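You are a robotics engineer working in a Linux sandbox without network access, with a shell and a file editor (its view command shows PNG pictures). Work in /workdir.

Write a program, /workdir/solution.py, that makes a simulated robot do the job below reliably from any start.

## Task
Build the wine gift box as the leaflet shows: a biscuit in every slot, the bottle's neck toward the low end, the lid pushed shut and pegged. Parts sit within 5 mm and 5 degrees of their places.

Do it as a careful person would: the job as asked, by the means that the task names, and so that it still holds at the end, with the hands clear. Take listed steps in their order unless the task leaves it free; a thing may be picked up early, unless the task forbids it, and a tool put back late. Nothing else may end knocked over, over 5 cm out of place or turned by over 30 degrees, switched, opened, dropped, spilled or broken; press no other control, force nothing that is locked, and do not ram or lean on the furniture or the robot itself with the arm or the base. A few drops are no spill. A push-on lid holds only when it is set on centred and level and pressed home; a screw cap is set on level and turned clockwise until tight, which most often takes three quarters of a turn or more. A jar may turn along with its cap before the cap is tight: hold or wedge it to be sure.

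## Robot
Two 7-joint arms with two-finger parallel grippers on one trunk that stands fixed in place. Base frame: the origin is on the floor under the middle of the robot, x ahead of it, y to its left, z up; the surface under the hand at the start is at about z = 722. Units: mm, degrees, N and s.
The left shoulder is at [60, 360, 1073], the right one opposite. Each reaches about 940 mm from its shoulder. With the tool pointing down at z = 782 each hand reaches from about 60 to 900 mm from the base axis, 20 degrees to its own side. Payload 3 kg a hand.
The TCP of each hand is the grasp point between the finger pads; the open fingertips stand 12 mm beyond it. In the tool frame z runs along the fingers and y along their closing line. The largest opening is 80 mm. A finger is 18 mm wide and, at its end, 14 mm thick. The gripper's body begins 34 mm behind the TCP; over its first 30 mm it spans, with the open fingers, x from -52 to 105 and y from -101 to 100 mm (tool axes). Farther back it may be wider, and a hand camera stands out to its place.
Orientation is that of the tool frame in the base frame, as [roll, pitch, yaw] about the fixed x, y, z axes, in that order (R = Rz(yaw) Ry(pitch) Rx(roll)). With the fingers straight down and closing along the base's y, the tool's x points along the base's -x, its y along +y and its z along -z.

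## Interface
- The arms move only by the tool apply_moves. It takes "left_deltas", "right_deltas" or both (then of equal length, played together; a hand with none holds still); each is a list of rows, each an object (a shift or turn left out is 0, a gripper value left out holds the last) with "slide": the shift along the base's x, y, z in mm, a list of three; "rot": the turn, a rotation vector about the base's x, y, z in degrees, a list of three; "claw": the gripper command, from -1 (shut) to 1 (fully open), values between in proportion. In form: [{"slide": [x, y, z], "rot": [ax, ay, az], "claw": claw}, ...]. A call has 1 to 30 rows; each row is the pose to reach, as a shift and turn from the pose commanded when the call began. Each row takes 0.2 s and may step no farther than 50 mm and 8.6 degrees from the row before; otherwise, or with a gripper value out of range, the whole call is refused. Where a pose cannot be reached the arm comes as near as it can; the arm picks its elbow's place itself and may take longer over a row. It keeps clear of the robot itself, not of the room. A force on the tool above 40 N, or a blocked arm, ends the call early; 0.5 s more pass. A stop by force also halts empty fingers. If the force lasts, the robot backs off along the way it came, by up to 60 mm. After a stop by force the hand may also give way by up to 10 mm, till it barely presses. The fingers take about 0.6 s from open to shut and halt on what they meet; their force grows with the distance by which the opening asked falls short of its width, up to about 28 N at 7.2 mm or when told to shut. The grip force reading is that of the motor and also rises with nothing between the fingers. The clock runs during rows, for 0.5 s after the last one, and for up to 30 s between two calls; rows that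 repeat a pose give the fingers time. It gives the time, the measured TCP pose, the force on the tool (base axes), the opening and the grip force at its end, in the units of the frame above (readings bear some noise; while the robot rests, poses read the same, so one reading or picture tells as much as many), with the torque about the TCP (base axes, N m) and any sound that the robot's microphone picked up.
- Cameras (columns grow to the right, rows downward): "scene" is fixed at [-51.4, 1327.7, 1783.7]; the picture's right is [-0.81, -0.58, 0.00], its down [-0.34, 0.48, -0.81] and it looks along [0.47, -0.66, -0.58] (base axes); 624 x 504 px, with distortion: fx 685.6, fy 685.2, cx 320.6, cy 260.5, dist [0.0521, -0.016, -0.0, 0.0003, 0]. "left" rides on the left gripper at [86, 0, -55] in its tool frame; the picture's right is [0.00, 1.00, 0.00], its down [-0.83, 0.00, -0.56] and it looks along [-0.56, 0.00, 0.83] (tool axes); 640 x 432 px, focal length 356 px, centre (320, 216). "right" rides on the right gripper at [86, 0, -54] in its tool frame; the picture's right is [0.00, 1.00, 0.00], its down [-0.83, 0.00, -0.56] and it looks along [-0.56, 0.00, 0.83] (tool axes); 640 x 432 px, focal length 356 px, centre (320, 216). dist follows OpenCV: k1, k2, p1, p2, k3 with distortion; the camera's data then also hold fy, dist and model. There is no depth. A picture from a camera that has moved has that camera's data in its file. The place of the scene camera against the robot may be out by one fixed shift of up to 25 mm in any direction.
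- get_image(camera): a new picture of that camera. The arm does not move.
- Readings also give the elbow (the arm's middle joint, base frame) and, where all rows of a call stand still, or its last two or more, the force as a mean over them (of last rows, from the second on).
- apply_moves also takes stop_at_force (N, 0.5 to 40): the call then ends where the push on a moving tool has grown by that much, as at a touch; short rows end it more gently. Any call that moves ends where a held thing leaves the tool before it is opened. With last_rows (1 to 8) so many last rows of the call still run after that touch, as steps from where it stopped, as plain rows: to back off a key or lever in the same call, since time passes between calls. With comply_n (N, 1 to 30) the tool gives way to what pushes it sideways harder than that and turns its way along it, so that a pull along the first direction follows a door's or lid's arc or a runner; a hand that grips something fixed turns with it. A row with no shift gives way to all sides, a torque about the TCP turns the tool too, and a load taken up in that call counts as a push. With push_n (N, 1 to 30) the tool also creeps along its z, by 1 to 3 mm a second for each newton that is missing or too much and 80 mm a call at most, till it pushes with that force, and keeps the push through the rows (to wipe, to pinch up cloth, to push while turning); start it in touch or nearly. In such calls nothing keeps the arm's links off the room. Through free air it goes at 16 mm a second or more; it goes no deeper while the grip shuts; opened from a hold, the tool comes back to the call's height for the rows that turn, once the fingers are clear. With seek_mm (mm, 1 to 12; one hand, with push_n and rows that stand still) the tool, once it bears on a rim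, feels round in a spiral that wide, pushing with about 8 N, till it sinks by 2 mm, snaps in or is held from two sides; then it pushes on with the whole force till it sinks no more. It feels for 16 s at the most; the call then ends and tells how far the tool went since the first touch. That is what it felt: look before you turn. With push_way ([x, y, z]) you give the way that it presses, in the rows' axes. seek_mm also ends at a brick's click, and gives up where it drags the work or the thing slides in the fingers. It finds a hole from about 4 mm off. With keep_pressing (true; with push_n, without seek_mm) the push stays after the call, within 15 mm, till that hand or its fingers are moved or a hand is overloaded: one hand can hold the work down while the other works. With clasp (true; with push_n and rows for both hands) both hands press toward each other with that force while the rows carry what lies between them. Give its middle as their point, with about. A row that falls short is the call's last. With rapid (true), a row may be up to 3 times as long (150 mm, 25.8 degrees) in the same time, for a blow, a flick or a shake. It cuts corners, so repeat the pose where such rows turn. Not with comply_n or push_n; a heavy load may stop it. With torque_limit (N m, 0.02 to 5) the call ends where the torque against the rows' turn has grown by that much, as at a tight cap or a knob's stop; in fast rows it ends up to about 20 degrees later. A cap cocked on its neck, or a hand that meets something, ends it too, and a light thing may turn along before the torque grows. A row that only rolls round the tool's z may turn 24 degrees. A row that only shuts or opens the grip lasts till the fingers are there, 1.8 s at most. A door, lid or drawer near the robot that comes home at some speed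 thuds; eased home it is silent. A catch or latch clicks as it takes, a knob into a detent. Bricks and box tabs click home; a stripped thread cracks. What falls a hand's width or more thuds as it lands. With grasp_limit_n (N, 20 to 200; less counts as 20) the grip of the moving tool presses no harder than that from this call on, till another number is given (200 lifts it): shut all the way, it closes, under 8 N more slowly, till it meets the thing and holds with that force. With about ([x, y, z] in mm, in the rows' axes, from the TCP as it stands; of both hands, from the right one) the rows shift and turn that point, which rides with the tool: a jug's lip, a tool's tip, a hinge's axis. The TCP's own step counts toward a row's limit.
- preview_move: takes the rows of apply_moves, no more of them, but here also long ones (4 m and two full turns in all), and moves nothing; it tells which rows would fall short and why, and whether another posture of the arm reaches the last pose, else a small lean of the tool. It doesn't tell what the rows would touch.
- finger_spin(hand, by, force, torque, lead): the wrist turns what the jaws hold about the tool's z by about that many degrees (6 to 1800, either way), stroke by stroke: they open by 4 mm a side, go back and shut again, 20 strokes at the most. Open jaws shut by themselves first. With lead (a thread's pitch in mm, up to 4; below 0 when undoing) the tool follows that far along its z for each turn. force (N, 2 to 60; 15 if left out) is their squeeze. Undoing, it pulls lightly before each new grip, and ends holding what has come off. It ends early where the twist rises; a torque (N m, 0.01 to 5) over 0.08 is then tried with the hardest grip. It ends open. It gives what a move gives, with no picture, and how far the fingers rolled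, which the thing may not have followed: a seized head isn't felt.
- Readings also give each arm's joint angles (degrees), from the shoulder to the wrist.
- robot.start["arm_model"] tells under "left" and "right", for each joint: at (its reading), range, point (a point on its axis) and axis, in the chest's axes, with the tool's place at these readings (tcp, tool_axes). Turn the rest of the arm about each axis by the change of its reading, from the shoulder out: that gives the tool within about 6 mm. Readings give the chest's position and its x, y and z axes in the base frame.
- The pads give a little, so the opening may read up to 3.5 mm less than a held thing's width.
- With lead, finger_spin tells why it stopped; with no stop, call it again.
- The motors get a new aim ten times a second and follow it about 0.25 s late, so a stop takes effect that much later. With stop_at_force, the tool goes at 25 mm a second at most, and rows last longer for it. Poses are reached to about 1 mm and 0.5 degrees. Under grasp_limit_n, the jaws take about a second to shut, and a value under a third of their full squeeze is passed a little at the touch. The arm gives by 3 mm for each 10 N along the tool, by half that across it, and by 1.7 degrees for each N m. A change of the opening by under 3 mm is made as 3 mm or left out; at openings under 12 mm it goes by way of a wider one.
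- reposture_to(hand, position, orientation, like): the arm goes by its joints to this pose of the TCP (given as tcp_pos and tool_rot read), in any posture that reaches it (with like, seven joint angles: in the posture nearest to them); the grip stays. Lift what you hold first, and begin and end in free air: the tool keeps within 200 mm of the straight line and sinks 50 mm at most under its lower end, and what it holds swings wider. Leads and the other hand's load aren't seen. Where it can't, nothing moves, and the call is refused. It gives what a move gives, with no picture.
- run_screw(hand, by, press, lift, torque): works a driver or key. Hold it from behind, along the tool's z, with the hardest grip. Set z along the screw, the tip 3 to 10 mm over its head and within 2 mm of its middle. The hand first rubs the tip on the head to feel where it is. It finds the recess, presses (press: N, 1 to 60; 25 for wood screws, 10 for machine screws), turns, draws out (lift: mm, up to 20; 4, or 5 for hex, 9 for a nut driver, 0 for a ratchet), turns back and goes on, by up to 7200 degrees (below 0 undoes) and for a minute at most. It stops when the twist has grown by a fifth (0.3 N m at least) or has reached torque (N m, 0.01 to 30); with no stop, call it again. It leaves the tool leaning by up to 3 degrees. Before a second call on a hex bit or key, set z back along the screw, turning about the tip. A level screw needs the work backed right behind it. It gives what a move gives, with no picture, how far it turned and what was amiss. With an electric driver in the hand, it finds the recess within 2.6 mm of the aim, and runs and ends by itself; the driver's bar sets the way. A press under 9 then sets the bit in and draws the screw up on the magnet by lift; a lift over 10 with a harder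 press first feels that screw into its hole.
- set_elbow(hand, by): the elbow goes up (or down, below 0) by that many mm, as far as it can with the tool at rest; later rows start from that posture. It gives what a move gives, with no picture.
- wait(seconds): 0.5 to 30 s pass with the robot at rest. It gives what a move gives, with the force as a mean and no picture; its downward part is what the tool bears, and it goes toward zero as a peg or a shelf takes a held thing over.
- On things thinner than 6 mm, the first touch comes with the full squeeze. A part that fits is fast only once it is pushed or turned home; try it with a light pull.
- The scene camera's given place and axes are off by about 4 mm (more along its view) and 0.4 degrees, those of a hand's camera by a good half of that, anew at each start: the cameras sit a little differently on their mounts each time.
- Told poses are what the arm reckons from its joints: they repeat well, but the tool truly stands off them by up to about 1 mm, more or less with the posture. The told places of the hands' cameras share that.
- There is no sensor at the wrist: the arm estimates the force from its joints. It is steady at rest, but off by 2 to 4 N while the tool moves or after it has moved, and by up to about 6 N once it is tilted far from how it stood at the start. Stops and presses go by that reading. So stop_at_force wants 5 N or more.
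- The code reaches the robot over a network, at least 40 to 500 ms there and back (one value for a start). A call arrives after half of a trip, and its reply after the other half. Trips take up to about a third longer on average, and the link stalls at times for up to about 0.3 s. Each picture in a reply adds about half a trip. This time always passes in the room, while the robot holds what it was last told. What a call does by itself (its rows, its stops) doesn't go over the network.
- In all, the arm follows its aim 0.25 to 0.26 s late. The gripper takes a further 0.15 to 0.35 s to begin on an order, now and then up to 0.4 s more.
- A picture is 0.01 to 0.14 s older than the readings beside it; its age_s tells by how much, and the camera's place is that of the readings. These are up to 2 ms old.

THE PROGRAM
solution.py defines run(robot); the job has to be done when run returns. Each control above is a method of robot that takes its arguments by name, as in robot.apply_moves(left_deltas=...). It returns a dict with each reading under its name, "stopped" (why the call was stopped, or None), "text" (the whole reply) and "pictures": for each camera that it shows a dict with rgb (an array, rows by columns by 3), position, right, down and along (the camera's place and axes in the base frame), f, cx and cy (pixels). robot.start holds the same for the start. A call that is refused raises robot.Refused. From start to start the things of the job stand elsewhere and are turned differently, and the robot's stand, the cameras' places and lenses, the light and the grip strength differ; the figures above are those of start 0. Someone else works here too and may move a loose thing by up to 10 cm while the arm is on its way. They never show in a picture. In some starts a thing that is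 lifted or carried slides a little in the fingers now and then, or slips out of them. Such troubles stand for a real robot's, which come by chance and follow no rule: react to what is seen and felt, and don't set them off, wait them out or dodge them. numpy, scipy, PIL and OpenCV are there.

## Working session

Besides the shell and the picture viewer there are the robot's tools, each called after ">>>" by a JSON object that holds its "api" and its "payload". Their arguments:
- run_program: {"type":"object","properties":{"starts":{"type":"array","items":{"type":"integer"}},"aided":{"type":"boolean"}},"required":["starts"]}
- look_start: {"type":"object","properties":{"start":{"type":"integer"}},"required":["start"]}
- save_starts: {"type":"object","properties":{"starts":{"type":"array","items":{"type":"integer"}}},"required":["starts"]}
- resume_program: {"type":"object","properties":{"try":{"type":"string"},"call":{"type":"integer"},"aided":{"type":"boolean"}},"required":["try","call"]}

Start 0 reads:
time: 0.0
left_tcp_pos: [518.4, 420.6, 976.2]
left_tool_rot: [180.0, 0.0, -180.0]
left_wrist_force: [0.0, 0.0, 0.0]
left_torque: [0.0, 0.0, 0.0]
left_finger_gap: 80.2
left_finger_force: 0.1
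left_joint angles: [-8.3, -6.7, 0.7, 141.8, 0.1, 45.0, -7.6]
left_elbow: [105.0, 364.8, 1396.0]
right_tcp_pos: [613.0, 4.5, 1000.3]
right_tool_rot: [180.0, 0.0, 180.0]
right_wrist_force: [0.0, 0.0, 0.0]
right_torque: [0.0, 0.0, 0.0]
right_finger_gap: 80.2
right_finger_force: 0.1
right_joint angles: [29.7, 23.5, 4.2, 96.9, -2.0, 59.6, 34.6]
right_elbow: [232.0, -255.0, 1330.0]
chest position: [-0.0, 0.2, 1072.8]
chest axes: [[1.0, 0.0, 0.0], [0.0, 1.0, 0.0], [0.0, 0.0, 1.0]]
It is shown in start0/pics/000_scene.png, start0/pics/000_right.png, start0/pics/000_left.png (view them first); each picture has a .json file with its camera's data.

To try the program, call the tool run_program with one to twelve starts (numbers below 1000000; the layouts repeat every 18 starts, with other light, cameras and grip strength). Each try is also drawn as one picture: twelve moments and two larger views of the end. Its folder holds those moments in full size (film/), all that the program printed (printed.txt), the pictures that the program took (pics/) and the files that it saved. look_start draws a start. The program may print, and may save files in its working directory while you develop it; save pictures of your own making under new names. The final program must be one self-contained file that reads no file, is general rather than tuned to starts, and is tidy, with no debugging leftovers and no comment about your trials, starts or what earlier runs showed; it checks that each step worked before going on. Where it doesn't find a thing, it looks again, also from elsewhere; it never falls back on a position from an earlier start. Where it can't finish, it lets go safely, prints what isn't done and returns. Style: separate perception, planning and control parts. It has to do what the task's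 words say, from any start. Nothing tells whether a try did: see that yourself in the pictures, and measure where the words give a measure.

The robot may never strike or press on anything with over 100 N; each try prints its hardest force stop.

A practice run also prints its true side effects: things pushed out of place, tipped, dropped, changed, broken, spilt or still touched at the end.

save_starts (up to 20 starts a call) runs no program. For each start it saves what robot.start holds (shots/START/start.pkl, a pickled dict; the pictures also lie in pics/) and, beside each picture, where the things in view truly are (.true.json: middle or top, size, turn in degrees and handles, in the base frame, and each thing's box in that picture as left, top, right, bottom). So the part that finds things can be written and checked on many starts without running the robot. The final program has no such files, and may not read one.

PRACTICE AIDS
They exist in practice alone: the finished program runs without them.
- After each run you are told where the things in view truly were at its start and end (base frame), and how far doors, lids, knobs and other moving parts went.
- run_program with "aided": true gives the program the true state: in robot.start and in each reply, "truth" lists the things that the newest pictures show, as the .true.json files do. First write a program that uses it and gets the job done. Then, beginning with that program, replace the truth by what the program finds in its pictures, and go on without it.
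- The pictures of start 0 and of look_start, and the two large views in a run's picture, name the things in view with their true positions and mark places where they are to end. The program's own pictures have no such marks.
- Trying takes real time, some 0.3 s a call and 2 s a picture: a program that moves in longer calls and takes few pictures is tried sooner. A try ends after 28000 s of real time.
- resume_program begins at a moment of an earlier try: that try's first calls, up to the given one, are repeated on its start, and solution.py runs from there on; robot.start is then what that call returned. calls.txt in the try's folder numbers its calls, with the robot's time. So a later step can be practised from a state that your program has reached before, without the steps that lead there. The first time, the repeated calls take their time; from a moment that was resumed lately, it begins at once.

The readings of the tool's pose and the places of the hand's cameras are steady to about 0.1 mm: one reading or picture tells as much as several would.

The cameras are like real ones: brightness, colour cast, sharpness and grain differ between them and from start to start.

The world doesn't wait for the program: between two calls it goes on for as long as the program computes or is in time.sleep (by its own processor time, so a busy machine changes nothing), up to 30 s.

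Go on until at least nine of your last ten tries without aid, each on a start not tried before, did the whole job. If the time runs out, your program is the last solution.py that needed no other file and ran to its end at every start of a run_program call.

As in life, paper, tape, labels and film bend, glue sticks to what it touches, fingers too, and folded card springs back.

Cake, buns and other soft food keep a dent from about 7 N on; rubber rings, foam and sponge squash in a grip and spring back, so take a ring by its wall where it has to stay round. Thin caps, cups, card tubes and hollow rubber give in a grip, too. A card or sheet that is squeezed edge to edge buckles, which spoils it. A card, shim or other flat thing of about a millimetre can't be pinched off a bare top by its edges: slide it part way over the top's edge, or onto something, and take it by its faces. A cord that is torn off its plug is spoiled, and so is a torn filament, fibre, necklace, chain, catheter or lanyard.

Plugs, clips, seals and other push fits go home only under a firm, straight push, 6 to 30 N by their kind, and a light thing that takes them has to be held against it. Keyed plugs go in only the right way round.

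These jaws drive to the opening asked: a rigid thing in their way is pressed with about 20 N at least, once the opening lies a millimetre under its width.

```bash
cd /workdir; ls -laR . | head -50; cat start0/pics/*.json; nproc; free -g; python3 -V
```

```text
.:
total 16
drwxr-xr-x  4 agent agent 4096 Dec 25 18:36 .
drwxr-xr-x 22 root  root  4096 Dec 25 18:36 ..
drwxr-xr-x  2 agent agent 4096 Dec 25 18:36 pics
drwxr-xr-x  3 agent agent 4096 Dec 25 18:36 start0

./pics:
total 8
drwxr-xr-x 2 agent agent 4096 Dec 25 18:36 .
drwxr-xr-x 4 agent agent 4096 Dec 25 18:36 ..

./start0:
total 12
drwxr-xr-x 3 agent agent 4096 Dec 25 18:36 .
drwxr-xr-x 4 agent agent 4096 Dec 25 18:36 ..
drwxr-xr-x 2 agent agent 4096 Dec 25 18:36 pics

./start0/pics:
total 1208
drwxr-xr-x 2 agent agent   4096 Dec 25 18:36 .
drwxr-xr-x 3 agent agent   4096 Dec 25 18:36 ..
-rw-r--r-- 1 agent agent    194 Jan  1  1970 000_left.json
-rw-r--r-- 1 agent agent 320625 Jan  1  1970 000_left.png
-rw-r--r-- 1 agent agent    192 Jan  1  1970 000_right.json
-rw-r--r-- 1 agent agent 377031 Jan  1  1970 000_right.png
-rw-r--r-- 1 agent agent    269 Jan  1  1970 000_scene.json
-rw-r--r-- 1 agent agent 509065 Jan  1  1970 000_scene.png
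{"position": [431.6, 420.1, 1030.9], "right": [-0.0003, 1.0, 0.0007], "down": [0.8286, -0.0001, 0.5597], "along": [0.5597, 0.0008, -0.8286], "f": 356.5, "cx": 320.0, "cy": 216.0, "age_s": 0.032}{"position": [528.0, 4.6, 1054.8], "right": [-0.0001, 1.0, 0.0008], "down": [0.8282, -0.0003, 0.5605], "along": [0.5605, 0.0008, -0.8282], "f": 356.5, "cx": 320.0, "cy": 216.0, "age_s": 0.047}{"position": [-51.4, 1327.7, 1783.7], "right": [-0.8146, -0.58, 0.0], "down": [-0.339, 0.4761, -0.8114], "along": [0.4706, -0.661, -0.5844], "f": 685.6, "cx": 320.6, "cy": 260.5, "fy": 685.2, "dist": [0.0521, -0.016, -0.0, 0.0003, 0], "model": "radial", "age_s": 0.022}2
               total        used        free      shared  buff/cache   available
Mem:               3           0           3           0           0           3
Swap:              0           0           0
Python 3.13.15
```

View /workdir/start0/pics/000_scene.png

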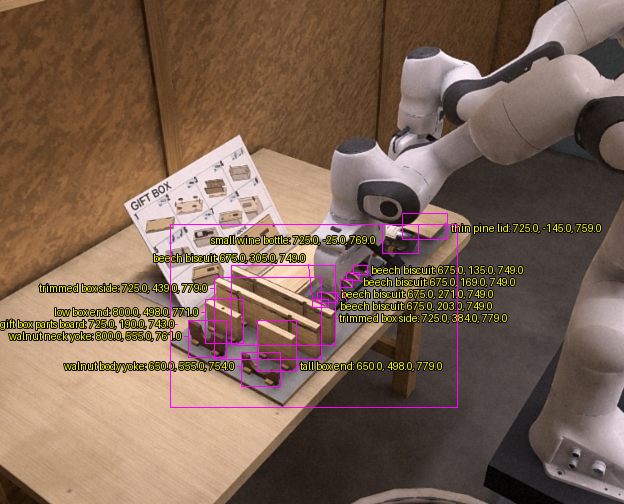

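View /workdir/start0/pics/000_right.png

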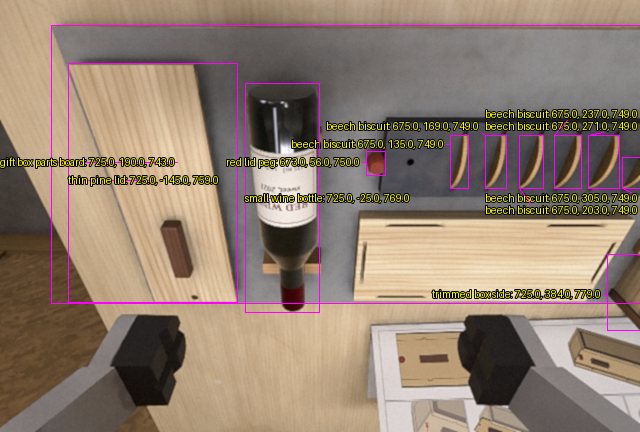

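View /workdir/start0/pics/000_left.png

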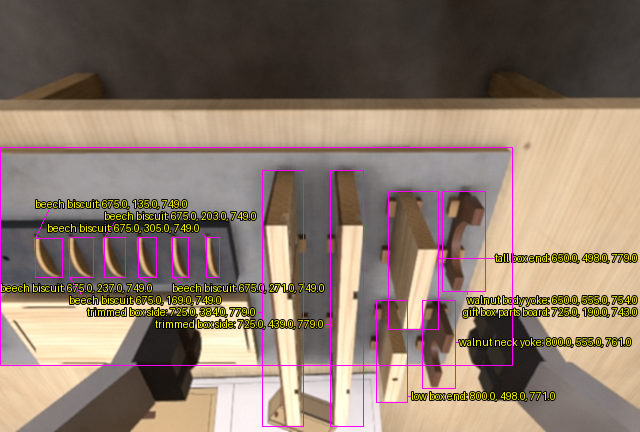

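>>> {"api": "save_starts", "payload": {"starts": [0,1,2,3,4,5,6,7,8,9,10,11,12,13,14,15,16,17]}}

```text
shots/0: start.pkl, pics/000_scene.true.json, pics/000_right.true.json, pics/000_left.true.json
shots/1: start.pkl, pics/000_scene.true.json, pics/000_right.true.json, pics/000_left.true.json
shots/2: start.pkl, pics/000_scene.true.json, pics/000_right.true.json, pics/000_left.true.json
shots/3: start.pkl, pics/000_scene.true.json, pics/000_right.true.json, pics/000_left.true.json
shots/4: start.pkl, pics/000_scene.true.json, pics/000_right.true.json, pics/000_left.true.json
shots/5: start.pkl, pics/000_scene.true.json, pics/000_right.true.json, pics/000_left.true.json
shots/6: start.pkl, pics/000_scene.true.json, pics/000_right.true.json, pics/000_left.true.json
shots/7: start.pkl, pics/000_scene.true.json, pics/000_right.true.json, pics/000_left.true.json
shots/8: start.pkl, pics/000_scene.true.json, pics/000_right.true.json, pics/000_left.true.json
shots/9: start.pkl, pics/000_scene.true.json, pics/000_right.true.json, pics/000_left.true.json
shots/10: start.pkl, pics/000_scene.true.json, pics/000_right.true.json, pics/000_left.true.json
shots/11: start.pkl, pics/000_scene.true.json, pics/000_right.true.json, pics/000_left.true.json
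shots/12: start.pkl, pics/000_scene.true.json, pics/000_right.true.json, pics/000_left.true.json
shots/13: start.pkl, pics/000_scene.true.json, pics/000_right.true.json, pics/000_left.true.json
shots/14: start.pkl, pics/000_scene.true.json, pics/000_right.true.json, pics/000_left.true.json
shots/15: start.pkl, pics/000_scene.true.json, pics/000_right.true.json, pics/000_left.true.json
shots/16: start.pkl, pics/000_scene.true.json, pics/000_right.true.json, pics/000_left.true.json
shots/17: start.pkl, pics/000_scene.true.json, pics/000_right.true.json, pics/000_left.true.json
```

```bash
cd /workdir; ls shots/0 shots/0/pics; for c in scene left right; do echo $c; cat shots/0/pics/000_$c.true.json; echo; done; python3 -c "
import pickle
s=pickle.load(open('shots/0/start.pkl','rb'))
for k,v in s.items():
    if k=='pictures':
        for c,p in v.items(): print(c,{a:(b if a!='rgb' else b.shape) for a,b in p.items()})
    else: print(k,repr(v))
"
```

```text
shots/0:
pics
start.pkl

shots/0/pics:
000_left.json
000_left.png
000_left.true.json
000_right.json
000_right.png
000_right.true.json
000_scene.json
000_scene.png
000_scene.true.json
scene
{"time_s": 0.0, "things": [{"name": "beech biscuit", "centre": [675.0, 305.0, 749.0], "size": [56.0, 4.0, 23.0], "yaw": 0.0, "tilt": 2, "foot_top_z": [737.0, 762.0], "box": [312, 299, 328, 307]}, {"name": "beech biscuit", "centre": [675.0, 271.0, 749.0], "size": [56.0, 4.0, 23.0], "yaw": 0.0, "tilt": 2, "foot_top_z": [737.0, 762.0], "box": [317, 292, 337, 302]}, {"name": "beech biscuit", "centre": [675.0, 237.0, 749.0], "size": [56.0, 4.0, 23.0], "yaw": 0.0, "tilt": 2, "foot_top_z": [737.0, 762.0]}, {"name": "beech biscuit", "centre": [675.0, 203.0, 749.0], "size": [56.0, 4.0, 23.0], "yaw": 0.0, "tilt": 2, "foot_top_z": [737.0, 762.0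], "box": [340, 279, 352, 287]}, {"name": "beech biscuit", "centre": [675.0, 169.0, 749.0], "size": [56.0, 4.0, 23.0], "yaw": 0.0, "tilt": 2, "foot_top_z": [737.0, 762.0], "box": [346, 272, 359, 280]}, {"name": "beech biscuit", "centre": [675.0, 135.0, 749.0], "size": [56.0, 4.0, 23.0], "yaw": 0.0, "tilt": 2, "foot_top_z": [737.0, 762.0], "box": [353, 265, 367, 274]}, {"name": "trimmed box side", "centre": [725.0, 384.0, 779.0], "size": [286.0, 18.0, 90.0], "yaw": 0.0, "tilt": 0, "foot_top_z": [734.0, 824.0], "box": [231, 265, 335, 345]}, {"name": "trimmed box side", "centre": [725.0, 439.0, 779.0], "size": [286.0, 18.0, 90.0], "yaw": 0.0, "tilt": 0, "foot_top_z": [734.0, 824.0], "box": [214, 277, 321, 359]}, {"name": "tall box end", "centre": [650.0, 498.0, 779.0], "size": [91.0, 15.0, 90.0], "yaw": 0.0, "tilt": 0, "foot_top_z": [734.0, 824.0], "box": [257, 320, 296, 371]}, {"name": "low box end", "centre": [800.0, 498.0, 771.0], "size": [91.0, 15.0, 74.0], "yaw": 0.0, "tilt": 0, "foot_top_z": [734.0, 808.0], "box": [205, 299, 243, 343]}, {"name": "walnut body yoke", "centre": [650.0, 555.0, 754.0], "size": [99.0, 9.0, 40.0], "yaw": 0.0, "tilt": 0, "foot_top_z": [734.0, 774.0], "box": [241, 352, 280, 386]}, {"name": "walnut neck yoke", "centre": [800.0, 555.0, 761.0], "size": [99.0, 9.0, 55.0], "yaw": 0.0, "tilt": 0, "foot_top_z": [734.0, 789.0], "box": [188, 320, 226, 357]}, {"name": "small wine bottle", "centre": [725.0, -25.0, 769.0], "size": [240.0, 57.0, 57.0], "yaw": 0.0, "tilt": 0, "foot_top_z": [740.0, 798.0], "box": [382, 224, 418, 253]}, {"name": "thin pine lid", "centre": [725.0, -145.0, 759.0], "size": [270.0, 99.0, 22.0], "yaw": 0.0, "tilt": 0, "foot_top_z": [748.0, 770.0], "box": [402, 213, 447, 239]}, {"name": "red lid peg", "centre": [673.0, 56.0, 750.0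], "size": [16.0, 16.0, 33.0], "yaw": 46.0, "tilt": 0, "foot_top_z": [734.0, 767.0]}, {"name": "gift box parts board", "centre": [725.0, 190.0, 743.0], "size": [800.0, 320.0, 42.0], "yaw": -90.0, "tilt": 0, "foot_top_z": [722.0, 764.0], "box": [170, 224, 457, 407]}]}
left
{"time_s": 0.0, "things": [{"name": "beech biscuit", "centre": [675.0, 305.0, 749.0], "size": [56.0, 4.0, 23.0], "yaw": 0.0, "tilt": 2, "foot_top_z": [737.0, 762.0], "box": [206, 237, 219, 277]}, {"name": "beech biscuit", "centre": [675.0, 271.0, 749.0], "size": [56.0, 4.0, 23.0], "yaw": 0.0, "tilt": 2, "foot_top_z": [737.0, 762.0], "box": [172, 237, 188, 277]}, {"name": "beech biscuit", "centre": [675.0, 237.0, 749.0], "size": [56.0, 4.0, 23.0], "yaw": 0.0, "tilt": 2, "foot_top_z": [737.0, 762.0], "box": [138, 237, 156, 277]}, {"name": "beech biscuit", "centre": [675.0, 203.0, 749.0], "size": [56.0, 4.0, 23.0], "yaw": 0.0, "tilt": 2, "foot_top_z": [737.0, 762.0], "box": [104, 237, 125, 277]}, {"name": "beech biscuit", "centre": [675.0, 169.0, 749.0], "size": [56.0, 4.0, 23.0], "yaw": 0.0, "tilt": 2, "foot_top_z": [737.0, 762.0], "box": [69, 237, 93, 277]}, {"name": "beech biscuit", "centre": [675.0, 135.0, 749.0], "size": [56.0, 4.0, 23.0], "yaw": 0.0, "tilt": 2, "foot_top_z": [737.0, 762.0], "box": [35, 238, 62, 277]}, {"name": "trimmed box side", "centre": [725.0, 384.0, 779.0], "size": [286.0, 18.0, 90.0], "yaw": 0.0, "tilt": 0, "foot_top_z": [734.0, 824.0], "box": [262, 170, 303, 426]}, {"name": "trimmed box side", "centre": [725.0, 439.0, 779.0], "size": [286.0, 18.0, 90.0], "yaw": 0.0, "tilt": 0, "foot_top_z": [734.0, 824.0], "box": [330, 170, 363, 426]}, {"name": "tall box end", "centre": [650.0, 498.0, 779.0], "size": [91.0, 15.0, 90.0], "yaw": 0.0, "tilt": 0, "foot_top_z": [734.0, 824.0], "box":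 [388, 191, 438, 329]}, {"name": "low box end", "centre": [800.0, 498.0, 771.0], "size": [91.0, 15.0, 74.0], "yaw": 0.0, "tilt": 0, "foot_top_z": [734.0, 808.0], "box": [376, 300, 407, 402]}, {"name": "walnut body yoke", "centre": [650.0, 555.0, 754.0], "size": [99.0, 9.0, 40.0], "yaw": 0.0, "tilt": 0, "foot_top_z": [734.0, 774.0], "box": [442, 191, 485, 291]}, {"name": "walnut neck yoke", "centre": [800.0, 555.0, 761.0], "size": [99.0, 9.0, 55.0], "yaw": 0.0, "tilt": 0, "foot_top_z": [734.0, 789.0], "box": [422, 300, 455, 388]}, {"name": "small wine bottle", "centre": [725.0, -25.0, 769.0], "size": [240.0, 57.0, 57.0], "yaw": 0.0, "tilt": 0, "foot_top_z": [740.0, 798.0]}, {"name": "thin pine lid", "centre": [725.0, -145.0, 759.0], "size": [270.0, 99.0, 22.0], "yaw": 0.0, "tilt": 0, "foot_top_z": [748.0, 770.0]}, {"name": "red lid peg", "centre": [673.0, 56.0, 750.0], "size": [16.0, 16.0, 33.0], "yaw": 46.0, "tilt": 0, "foot_top_z": [734.0, 767.0]}, {"name": "gift box parts board", "centre": [725.0, 190.0, 743.0], "size": [800.0, 320.0, 42.0], "yaw": -90.0, "tilt": 0, "foot_top_z": [722.0, 764.0], "box": [0, 147, 512, 365]}]}
right
{"time_s": 0.0, "things": [{"name": "beech biscuit", "centre": [675.0, 305.0, 749.0], "size": [56.0, 4.0, 23.0], "yaw": 0.0, "tilt": 2, "foot_top_z": [737.0, 762.0], "box": [622, 157, 640, 188]}, {"name": "beech biscuit", "centre": [675.0, 271.0, 749.0], "size": [56.0, 4.0, 23.0], "yaw": 0.0, "tilt": 2, "foot_top_z": [737.0, 762.0], "box": [588, 135, 619, 188]}, {"name": "beech biscuit", "centre": [675.0, 237.0, 749.0], "size": [56.0, 4.0, 23.0], "yaw": 0.0, "tilt": 2, "foot_top_z": [737.0, 762.0], "box": [554, 135, 581, 188]}, {"name": "beech biscuit", "centre": [675.0, 203.0, 749.0], "size": [56.0, 4.0, 23.0], "yaw": 0.0, "tilt": 2, "foot_top_z":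 [737.0, 762.0], "box": [519, 135, 543, 188]}, {"name": "beech biscuit", "centre": [675.0, 169.0, 749.0], "size": [56.0, 4.0, 23.0], "yaw": 0.0, "tilt": 2, "foot_top_z": [737.0, 762.0], "box": [485, 135, 506, 188]}, {"name": "beech biscuit", "centre": [675.0, 135.0, 749.0], "size": [56.0, 4.0, 23.0], "yaw": 0.0, "tilt": 2, "foot_top_z": [737.0, 762.0], "box": [450, 135, 468, 188]}, {"name": "trimmed box side", "centre": [725.0, 384.0, 779.0], "size": [286.0, 18.0, 90.0], "yaw": 0.0, "tilt": 0, "foot_top_z": [734.0, 824.0], "box": [607, 254, 640, 330]}, {"name": "trimmed box side", "centre": [725.0, 439.0, 779.0], "size": [286.0, 18.0, 90.0], "yaw": 0.0, "tilt": 0, "foot_top_z": [734.0, 824.0]}, {"name": "tall box end", "centre": [650.0, 498.0, 779.0], "size": [91.0, 15.0, 90.0], "yaw": 0.0, "tilt": 0, "foot_top_z": [734.0, 824.0]}, {"name": "low box end", "centre": [800.0, 498.0, 771.0], "size": [91.0, 15.0, 74.0], "yaw": 0.0, "tilt": 0, "foot_top_z": [734.0, 808.0]}, {"name": "walnut body yoke", "centre": [650.0, 555.0, 754.0], "size": [99.0, 9.0, 40.0], "yaw": 0.0, "tilt": 0, "foot_top_z": [734.0, 774.0]}, {"name": "walnut neck yoke", "centre": [800.0, 555.0, 761.0], "size": [99.0, 9.0, 55.0], "yaw": 0.0, "tilt": 0, "foot_top_z": [734.0, 789.0]}, {"name": "small wine bottle", "centre": [725.0, -25.0, 769.0], "size": [240.0, 57.0, 57.0], "yaw": 0.0, "tilt": 0, "foot_top_z": [740.0, 798.0], "box": [245, 83, 319, 312]}, {"name": "thin pine lid", "centre": [725.0, -145.0, 759.0], "size": [270.0, 99.0, 22.0], "yaw": 0.0, "tilt": 0, "foot_top_z": [748.0, 770.0], "box": [68, 63, 237, 302]}, {"name": "red lid peg", "centre": [673.0, 56.0, 750.0], "size": [16.0, 16.0, 33.0], "yaw": 46.0, "tilt": 0, "foot_top_z": [734.0, 767.0], "box": [366, 151, 385, 175]}, {"name": "gift box parts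 board", "centre": [725.0, 190.0, 743.0], "size": [800.0, 320.0, 42.0], "yaw": -90.0, "tilt": 0, "foot_top_z": [722.0, 764.0], "box": [51, 25, 640, 303]}]}
stopped None
text 'time: 0.0\nleft_tcp_pos: [518.4, 420.6, 976.2]\nleft_tool_rot: [180.0, 0.0, -180.0]\nleft_wrist_force: [0.0, 0.0, 0.0]\nleft_torque: [0.0, 0.0, 0.0]\nleft_finger_gap: 80.2\nleft_finger_force: 0.1\nleft_joint angles: [-8.3, -6.7, 0.7, 141.8, 0.1, 45.0, -7.6]\nleft_elbow: [105.0, 364.8, 1396.0]\nright_tcp_pos: [613.0, 4.5, 1000.3]\nright_tool_rot: [180.0, 0.0, 180.0]\nright_wrist_force: [0.0, 0.0, 0.0]\nright_torque: [0.0, 0.0, 0.0]\nright_finger_gap: 80.2\nright_finger_force: 0.1\nright_joint angles: [29.7, 23.5, 4.2, 96.9, -2.0, 59.6, 34.6]\nright_elbow: [232.0, -255.0, 1330.0]\nchest position: [-0.0, 0.2, 1072.8]\nchest axes: [[1.0, 0.0, 0.0], [0.0, 1.0, 0.0], [0.0, 0.0, 1.0]]'
time 0.0
left_tcp_pos [518.4, 420.6, 976.2]
left_tool_rot [180.0, 0.0, -180.0]
left_wrist_force [0.0, 0.0, 0.0]
left_torque [0.0, 0.0, 0.0]
left_finger_gap 80.2
left_finger_force 0.1
left_joint angles [-8.3, -6.7, 0.7, 141.8, 0.1, 45.0, -7.6]
left_elbow [105.0, 364.8, 1396.0]
right_tcp_pos [613.0, 4.5, 1000.3]
right_tool_rot [180.0, 0.0, 180.0]
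right_wrist_force [0.0, 0.0, 0.0]
right_torque [0.0, 0.0, 0.0]
right_finger_gap 80.2
right_finger_force 0.1
right_joint angles [29.7, 23.5, 4.2, 96.9, -2.0, 59.6, 34.6]
right_elbow [232.0, -255.0, 1330.0]
chest position [-0.0, 0.2, 1072.8]
chest axes [[1.0, 0.0, 0.0], [0.0, 1.0, 0.0], [0.0, 0.0, 1.0]]
scene {'position': array([ -51.4, 1327.7, 1783.7]), 'right': array([-0.8146, -0.58  ,  0.    ]), 'down': array([-0.339 ,  0.4761, -0.8114]), 'along': array([ 0.4706, -0.661 , -0.5844]), 'f': 685.6, 'cx': 320.6, 'cy': 260.5, 'fy': 685.2, 'dist': array([ 0.0521, -0.016 , -0.    ,  0.0003,  0.    ]), 'model': 'radial', 'age_s': 0.022, 'rgb': (504, 624, 3)}
right {'position': array([ 528. ,    4.6, 1054.8]), 'right': array([-1.e-04,  1.e+00,  8.e-04]), 'down': array([ 8.282e-01, -3.000e-04,  5.605e-01]), 'along': array([ 5.605e-01,  8.000e-04, -8.282e-01]), 'f': 356.5, 'cx': 320.0, 'cy': 216.0, 'age_s': 0.047, 'rgb': (432, 640, 3)}
left {'position': array([ 431.6,  420.1, 1030.9]), 'right': array([-3.e-04,  1.e+00,  7.e-04]), 'down': array([ 8.286e-01, -1.000e-04,  5.597e-01]), 'along': array([ 5.597e-01,  8.000e-04, -8.286e-01]), 'f': 356.5, 'cx': 320.0, 'cy': 216.0, 'age_s': 0.032, 'rgb': (432, 640, 3)}
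arm_model {'left': {'at': [-8.28, -6.73, 0.73, 141.76, 0.12, 45.01, -7.61], 'range': [[-164.0, 164.0], [-99.0, 99.0], [-164.0, 164.0], [6.0, 174.0], [-164.0, 164.0], [-33.0, 179.0], [-209.0, 119.0]], 'point': [[60.0, 360.0, 0.0], [60.0, 360.0, 0.0], [23.4, 354.7, 313.8], [104.6, 365.4, 323.5], [431.4, 409.0, 110.1], [431.4, 409.0, 110.1], [518.6, 420.7, 3.1]], 'axis': [[0.0, 0.0, -1.0], [-0.1439, 0.9896, 0.0], [0.1159, 0.0169, -0.9931], [-0.1314, 0.9913, 0.0015], [-0.7005, -0.0939, 0.7075], [-0.1328, 0.9911, 0.0], [0.0007, 0.0001, 1.0]], 'slides': [False, False, False, False, False, False, False], 'tcp': [518.5, 420.7, -96.9], 'tool_axes': [[-1.0, -0.0004, 0.0007], [-0.0004, 1.0, -0.0001], [-0.0007, -0.0001, -1.0]]}, 'right': {'at': [29.72, 23.48, 4.22, 96.94, -1.95, 59.64, 34.57], 'range': [[-164.0, 164.0], [-99.0, 99.0], [-164.0, 164.0], [6.0, 174.0], [-164.0, 164.0], [-33.0, 179.0], [-209.0, 119.0]], 'point': [[60.0, -360.0, 0.0], [60.0, -360.0, 0.0], [169.3, -297.6, 289.8], [231.9, -254.9, 257.0], [540.6, -45.5, 134.2], [540.6, -45.5, 134.2], [613.1, 4.5, 27.2]], 'axis': [[0.0, 0.0, 1.0], [-0.4958, 0.8684, 0.0], [0.346, 0.1976, 0.9172], [-0.5531, 0.8326, 0.0293], [0.7105, 0.4898, -0.5053], [-0.5676, 0.8233, -0.0001], [0.0002, 0.0001, -1.0]], 'slides': [False, False, False, False, False, False, False], 'tcp': [613.1, 4.5, -72.8], 'tool_axes': [[-1.0, -0.0001, -0.0002], [-0.0001, 1.0, 0.0001], [0.0002, 0.0001, -1.0]]}}
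```

```bash
cd /workdir; python3 -c "
from PIL import Image
W=Image.new('RGB',(624*3,504*3))
for h in range(2):
  for i in range(9):
    W.paste(Image.open(f'shots/{h*9+i}/pics/000_scene.png'),(624*(i%3),504*(i//3)))
  W.save(f'/tmp/m{h}.png')
"; pip list 2>/dev/null
```

```text
(no output)
```

View /tmp/m0.png

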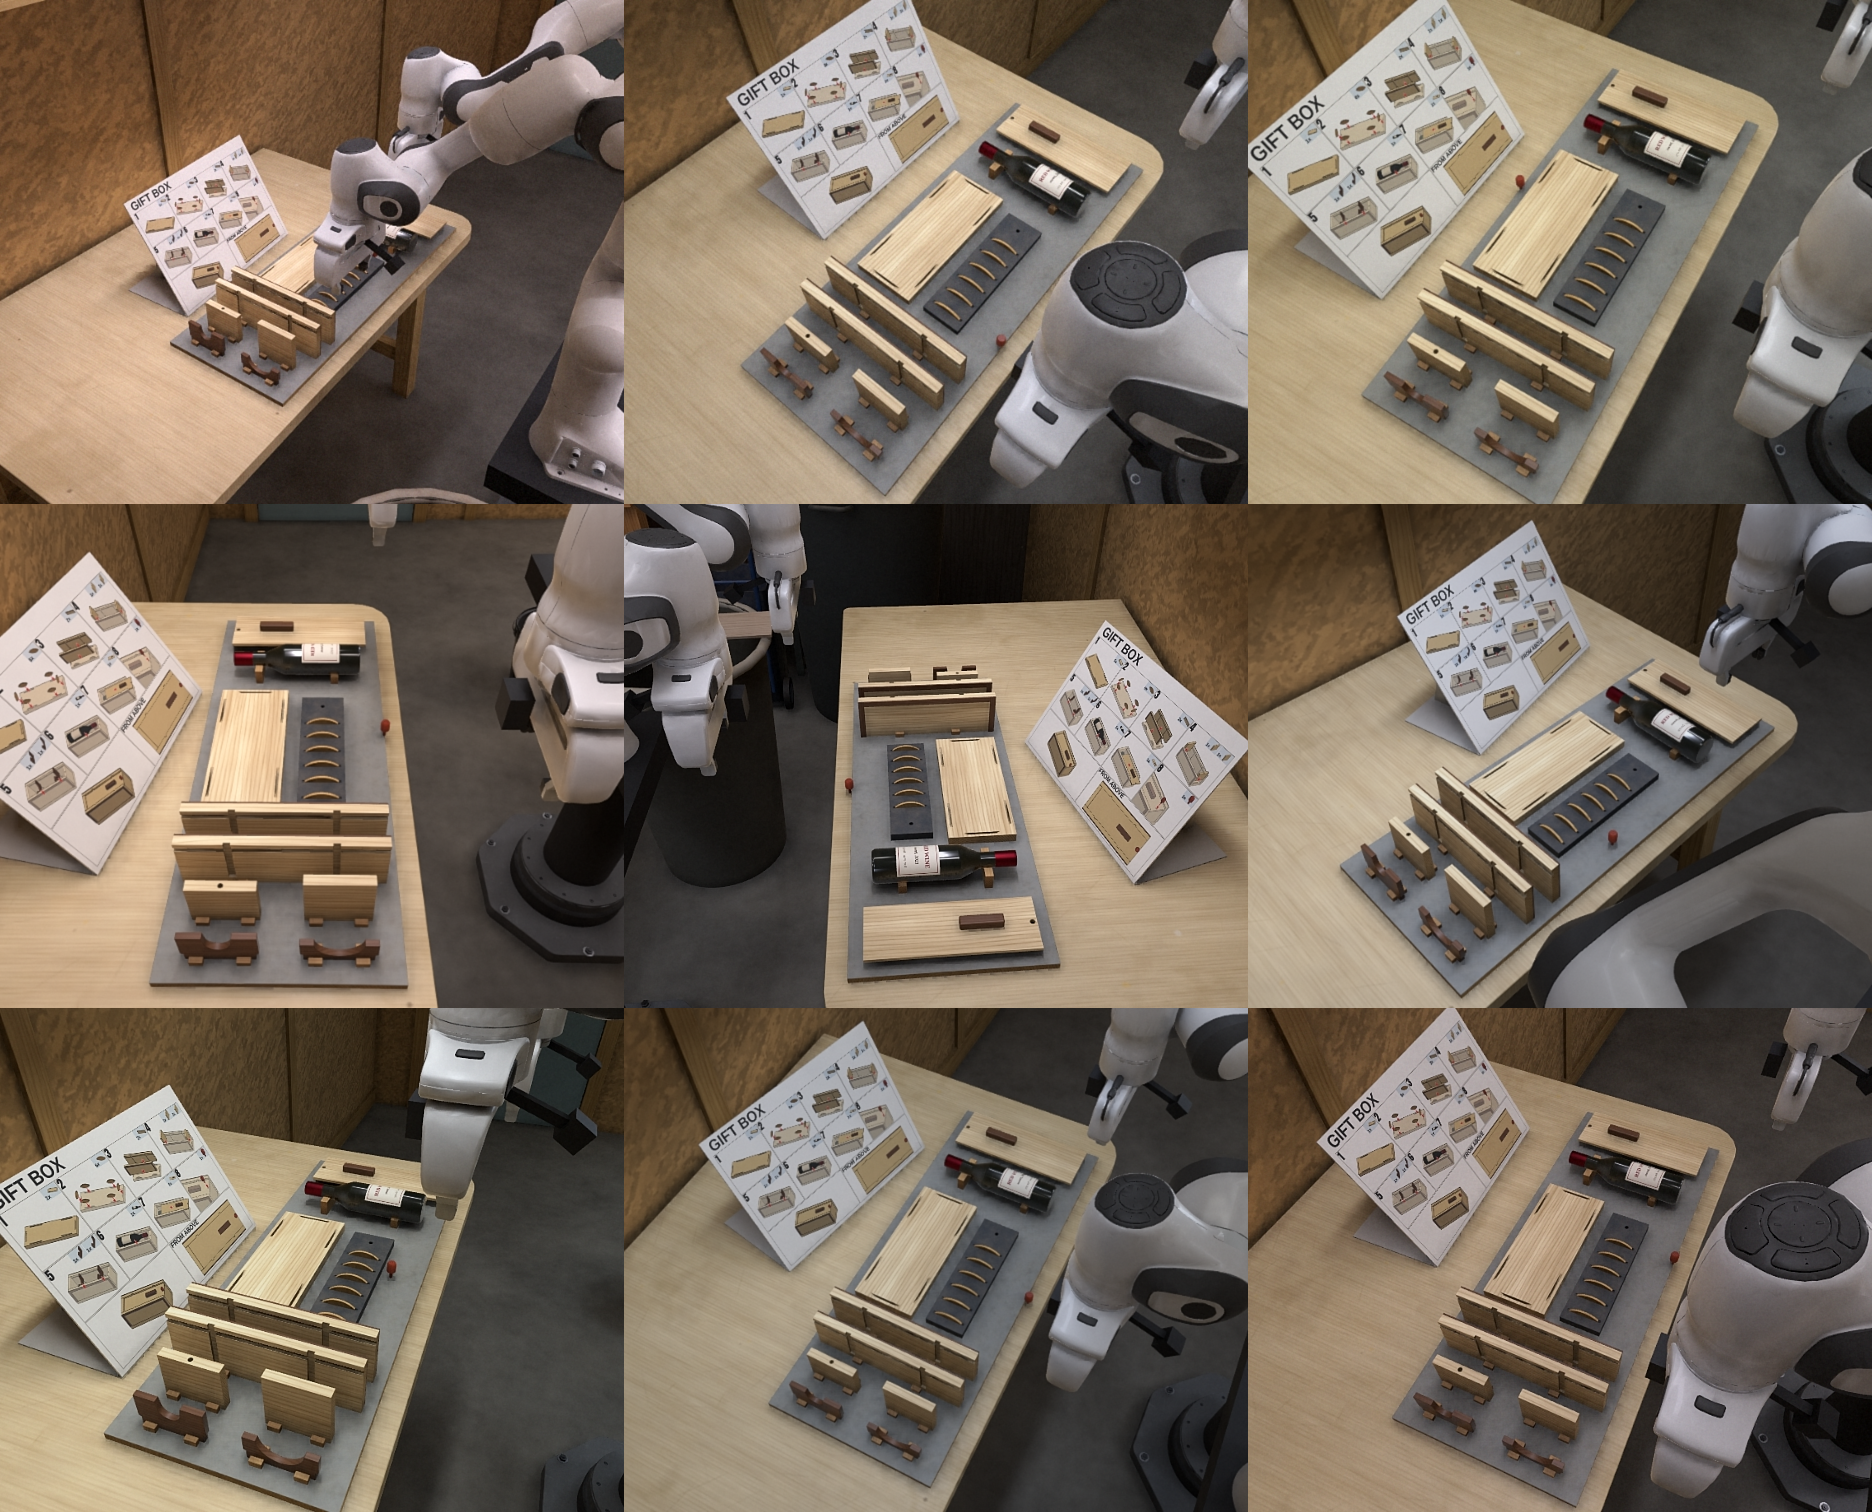

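View /tmp/m1.png

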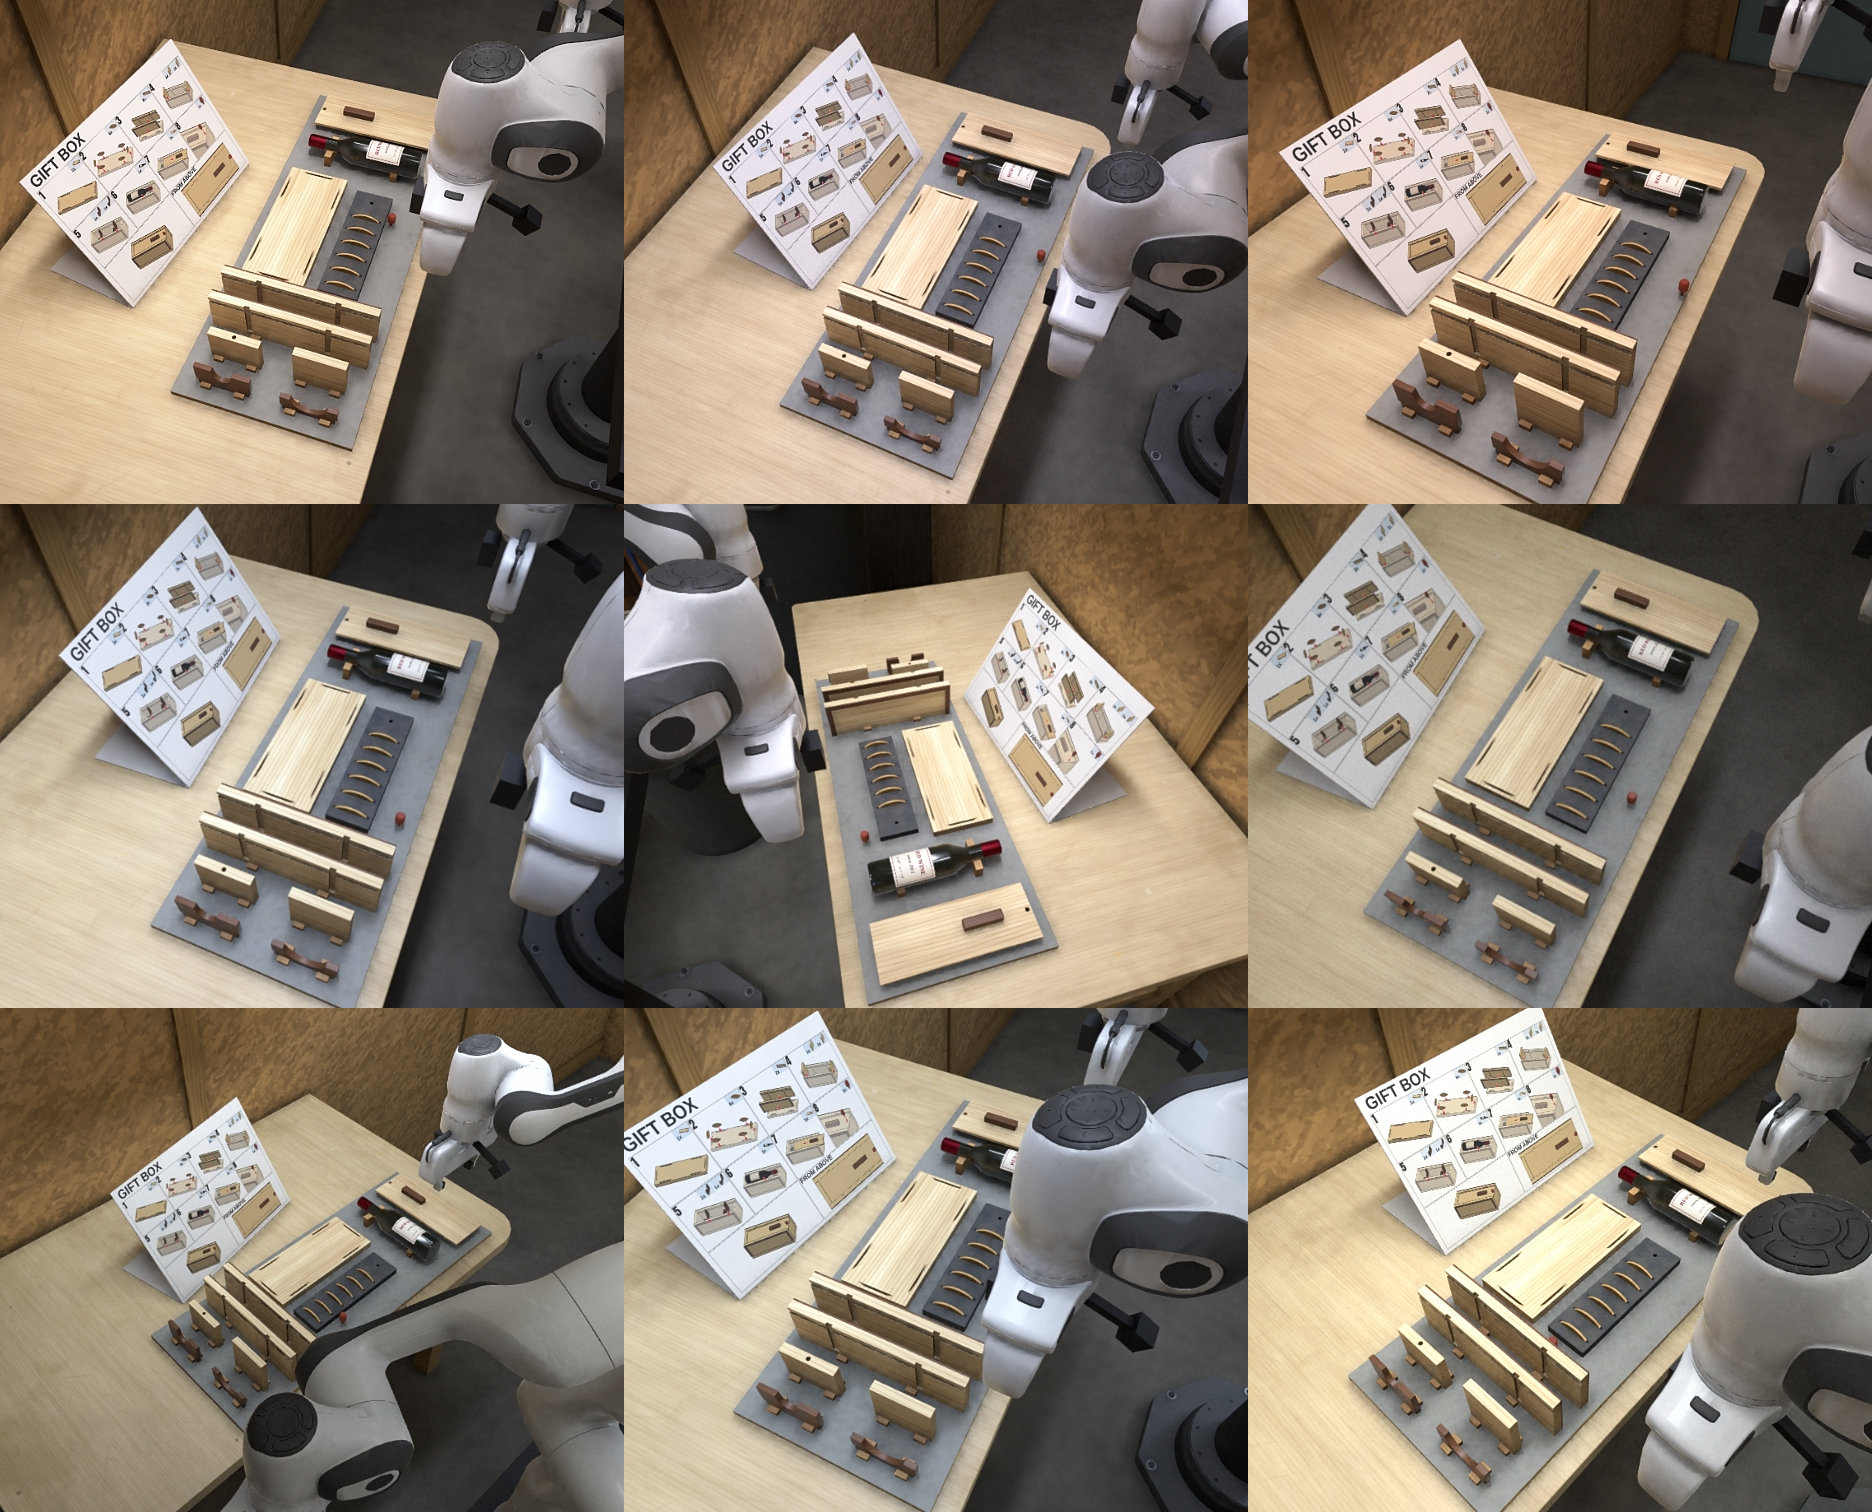

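```bash
cd /workdir; python3 -c "
import json,pickle
for i in range(18):
    d={}
    for c in ['scene','left','right']:
        for t in json.load(open(f'shots/{i}/pics/000_{c}.true.json'))['things']:
            d[(t['name'],tuple(t['centre']))]=t
    s=pickle.load(open(f'shots/{i}/start.pkl','rb'))
    print(i,s['left_tcp_pos'],s['right_tcp_pos'],s['chest position'])
    for k,t in d.items():
        if i<4 or 'board' in k[0]: print('   ',t['name'],t['centre'],t['size'],t['yaw'],t['tilt'])
"; python3 -c "
import numpy,scipy,cv2,PIL;print(numpy.__version__,scipy.__version__,cv2.__version__,PIL.__version__)"
```

```text
0 [518.4, 420.6, 976.2] [613.0, 4.5, 1000.3] [-0.0, 0.2, 1072.8]
    beech biscuit [675.0, 305.0, 749.0] [56.0, 4.0, 23.0] 0.0 2
    beech biscuit [675.0, 271.0, 749.0] [56.0, 4.0, 23.0] 0.0 2
    beech biscuit [675.0, 237.0, 749.0] [56.0, 4.0, 23.0] 0.0 2
    beech biscuit [675.0, 203.0, 749.0] [56.0, 4.0, 23.0] 0.0 2
    beech biscuit [675.0, 169.0, 749.0] [56.0, 4.0, 23.0] 0.0 2
    beech biscuit [675.0, 135.0, 749.0] [56.0, 4.0, 23.0] 0.0 2
    trimmed box side [725.0, 384.0, 779.0] [286.0, 18.0, 90.0] 0.0 0
    trimmed box side [725.0, 439.0, 779.0] [286.0, 18.0, 90.0] 0.0 0
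    tall box end [650.0, 498.0, 779.0] [91.0, 15.0, 90.0] 0.0 0
    low box end [800.0, 498.0, 771.0] [91.0, 15.0, 74.0] 0.0 0
    walnut body yoke [650.0, 555.0, 754.0] [99.0, 9.0, 40.0] 0.0 0
    walnut neck yoke [800.0, 555.0, 761.0] [99.0, 9.0, 55.0] 0.0 0
    small wine bottle [725.0, -25.0, 769.0] [240.0, 57.0, 57.0] 0.0 0
    thin pine lid [725.0, -145.0, 759.0] [270.0, 99.0, 22.0] 0.0 0
    red lid peg [673.0, 56.0, 750.0] [16.0, 16.0, 33.0] 46.0 0
    gift box parts board [725.0, 190.0, 743.0] [800.0, 320.0, 42.0] -90.0 0
1 [434.2, 425.1, 1003.1] [483.6, -37.3, 1050.3] [0.0, -0.0, 1073.0]
    beech biscuit [675.0, 305.0, 749.0] [56.0, 4.0, 23.0] 0.0 2
    beech biscuit [675.0, 271.0, 749.0] [56.0, 4.0, 23.0] 0.0 2
    beech biscuit [675.0, 237.0, 749.0] [56.0, 4.0, 23.0] 0.0 2
    beech biscuit [675.0, 203.0, 749.0] [56.0, 4.0, 23.0] 0.0 2
    beech biscuit [675.0, 169.0, 749.0] [56.0, 4.0, 23.0] 0.0 2
    beech biscuit [675.0, 135.0, 749.0] [56.0, 4.0, 23.0] 0.0 2
    trimmed box side [725.0, 384.0, 779.0] [286.0, 18.0, 90.0] 0.0 0
    trimmed box side [725.0, 439.0, 779.0] [286.0, 18.0, 90.0] 0.0 0
    tall box end [650.0, 498.0, 779.0] [91.0, 15.0, 90.0] 0.0 0
    low box end [800.0, 498.0, 771.0] [91.0, 15.0, 74.0] 0.0 0
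    walnut body yoke [650.0, 555.0, 754.0] [99.0, 9.0, 40.0] 0.0 0
    walnut neck yoke [800.0, 555.0, 761.0] [99.0, 9.0, 55.0] 0.0 0
    small wine bottle [725.0, -25.0, 769.0] [240.0, 57.0, 57.0] 0.0 0
    thin pine lid [725.0, -145.0, 759.0] [270.0, 99.0, 22.0] 0.0 0
    red lid peg [569.0, 295.0, 750.0] [16.0, 16.0, 33.0] 144.0 0
2 [416.0, 380.4, 1029.4] [480.6, -64.7, 1031.6] [-0.1, -0.0, 1073.2]
    beech biscuit [675.0, 305.0, 749.0] [56.0, 4.0, 23.0] 0.0 2
    beech biscuit [675.0, 271.0, 749.0] [56.0, 4.0, 23.0] 0.0 2
    beech biscuit [675.0, 237.0, 749.0] [56.0, 4.0, 23.0] 0.0 2
    beech biscuit [675.0, 203.0, 749.0] [56.0, 4.0, 23.0] 0.0 2
    beech biscuit [675.0, 169.0, 749.0] [56.0, 4.0, 23.0] 0.0 2
    beech biscuit [675.0, 135.0, 749.0] [56.0, 4.0, 23.0] 0.0 2
    trimmed box side [725.0, 384.0, 779.0] [286.0, 18.0, 90.0] 0.0 0
    trimmed box side [725.0, 439.0, 779.0] [286.0, 18.0, 90.0] 0.0 0
    tall box end [650.0, 498.0, 779.0] [91.0, 15.0, 90.0] 0.0 0
    low box end [800.0, 498.0, 771.0] [91.0, 15.0, 74.0] 0.0 0
    walnut body yoke [650.0, 555.0, 754.0] [99.0, 9.0, 40.0] 0.0 0
    walnut neck yoke [800.0, 555.0, 761.0] [99.0, 9.0, 55.0] 0.0 0
    small wine bottle [725.0, -25.0, 769.0] [240.0, 57.0, 57.0] 0.0 0
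    thin pine lid [725.0, -145.0, 759.0] [270.0, 99.0, 22.0] 0.0 0
    red lid peg [883.0, 151.0, 750.0] [16.0, 16.0, 33.0] 0.0 0
3 [453.4, 469.5, 1023.8] [591.4, -17.6, 1037.0] [0.0, 0.0, 1072.9]
    beech biscuit [675.0, 305.0, 749.0] [56.0, 4.0, 23.0] 0.0 2
    beech biscuit [675.0, 271.0, 749.0] [56.0, 4.0, 23.0] 0.0 2
    beech biscuit [675.0, 237.0, 749.0] [56.0, 4.0, 23.0] 0.0 2
    beech biscuit [675.0, 203.0, 749.0] [56.0, 4.0, 23.0] 0.0 2
    beech biscuit [675.0, 169.0, 749.0] [56.0, 4.0, 23.0] 0.0 2
    beech biscuit [675.0, 135.0, 749.0] [56.0, 4.0, 23.0] 0.0 2
    trimmed box side [725.0, 384.0, 779.0] [286.0, 18.0, 90.0] 0.0 0
    trimmed box side [725.0, 439.0, 779.0] [286.0, 18.0, 90.0] 0.0 0
    tall box end [650.0, 498.0, 779.0] [91.0, 15.0, 90.0] 0.0 0
    low box end [800.0, 498.0, 771.0] [91.0, 15.0, 74.0] 0.0 0
    walnut body yoke [650.0, 555.0, 754.0] [99.0, 9.0, 40.0] 0.0 0
    walnut neck yoke [800.0, 555.0, 761.0] [99.0, 9.0, 55.0] 0.0 0
    small wine bottle [725.0, -25.0, 769.0] [240.0, 57.0, 57.0] 0.0 0
    thin pine lid [725.0, -145.0, 759.0] [270.0, 99.0, 22.0] 0.0 0
    red lid peg [566.0, 148.0, 750.0] [16.0, 16.0, 33.0] -95.0 0
    gift box parts board [725.0, 190.0, 743.0] [800.0, 320.0, 42.0] -90.0 0
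4 [466.2, 396.5, 993.2] [408.6, -39.4, 1051.5] [-0.1, -0.1, 1073.0]
    gift box parts board [725.0, 190.0, 743.0] [800.0, 320.0, 42.0] -90.0 0
5 [252.8, 732.8, 995.5] [558.4, -1.2, 1009.6] [0.1, -0.1, 1072.9]
6 [512.6, 399.3, 1072.5] [483.8, -40.7, 991.0] [0.0, -0.2, 1072.9]
    gift box parts board [725.0, 190.0, 743.0] [800.0, 320.0, 42.0] -90.0 0
7 [428.0, 410.6, 1083.0] [530.9, -15.8, 1041.8] [0.0, -0.1, 1073.1]
    gift box parts board [725.0, 190.0, 743.0] [800.0, 320.0, 42.0] -90.0 0
8 [479.9, 501.8, 1050.4] [483.6, -42.7, 1013.9] [-0.0, 0.1, 1073.1]
    gift box parts board [725.0, 190.0, 743.0] [800.0, 320.0, 42.0] -90.0 0
9 [507.7, 395.4, 1074.7] [407.1, -52.6, 1071.6] [-0.1, -0.0, 1073.1]
10 [449.0, 441.5, 1048.8] [483.1, -45.6, 978.0] [0.0, -0.0, 1072.9]
    gift box parts board [725.0, 190.0, 743.0] [800.0, 320.0, 42.0] -90.0 0
11 [391.8, 438.2, 1004.1] [521.6, -1.0, 1052.0] [0.1, 0.0, 1073.1]
    gift box parts board [725.0, 190.0, 743.0] [800.0, 320.0, 42.0] -90.0 0
12 [451.9, 449.8, 1077.4] [550.5, 10.6, 1014.2] [-0.1, -0.0, 1072.9]
    gift box parts board [725.0, 190.0, 743.0] [800.0, 320.0, 42.0] -90.0 0
13 [489.7, 494.7, 975.3] [538.1, -28.0, 1051.2] [0.0, -0.0, 1073.1]
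    gift box parts board [725.0, 190.0, 743.0] [800.0, 320.0, 42.0] -90.0 0
14 [402.6, 415.6, 1071.4] [407.8, -45.3, 1051.7] [0.0, 0.2, 1073.1]
15 [253.3, 733.0, 1066.8] [563.6, 15.0, 1058.0] [0.0, 0.3, 1073.0]
16 [516.8, 428.7, 997.6] [562.8, 16.3, 1024.6] [-0.0, -0.1, 1073.1]
    gift box parts board [725.0, 190.0, 743.0] [800.0, 320.0, 42.0] -90.0 0
17 [391.2, 421.0, 1004.3] [547.1, -1.9, 985.0] [-0.1, 0.1, 1072.8]
    gift box parts board [725.0, 190.0, 743.0] [800.0, 320.0, 42.0] -90.0 0
2.3.5 1.16.1 4.12.0 12.3.0
```

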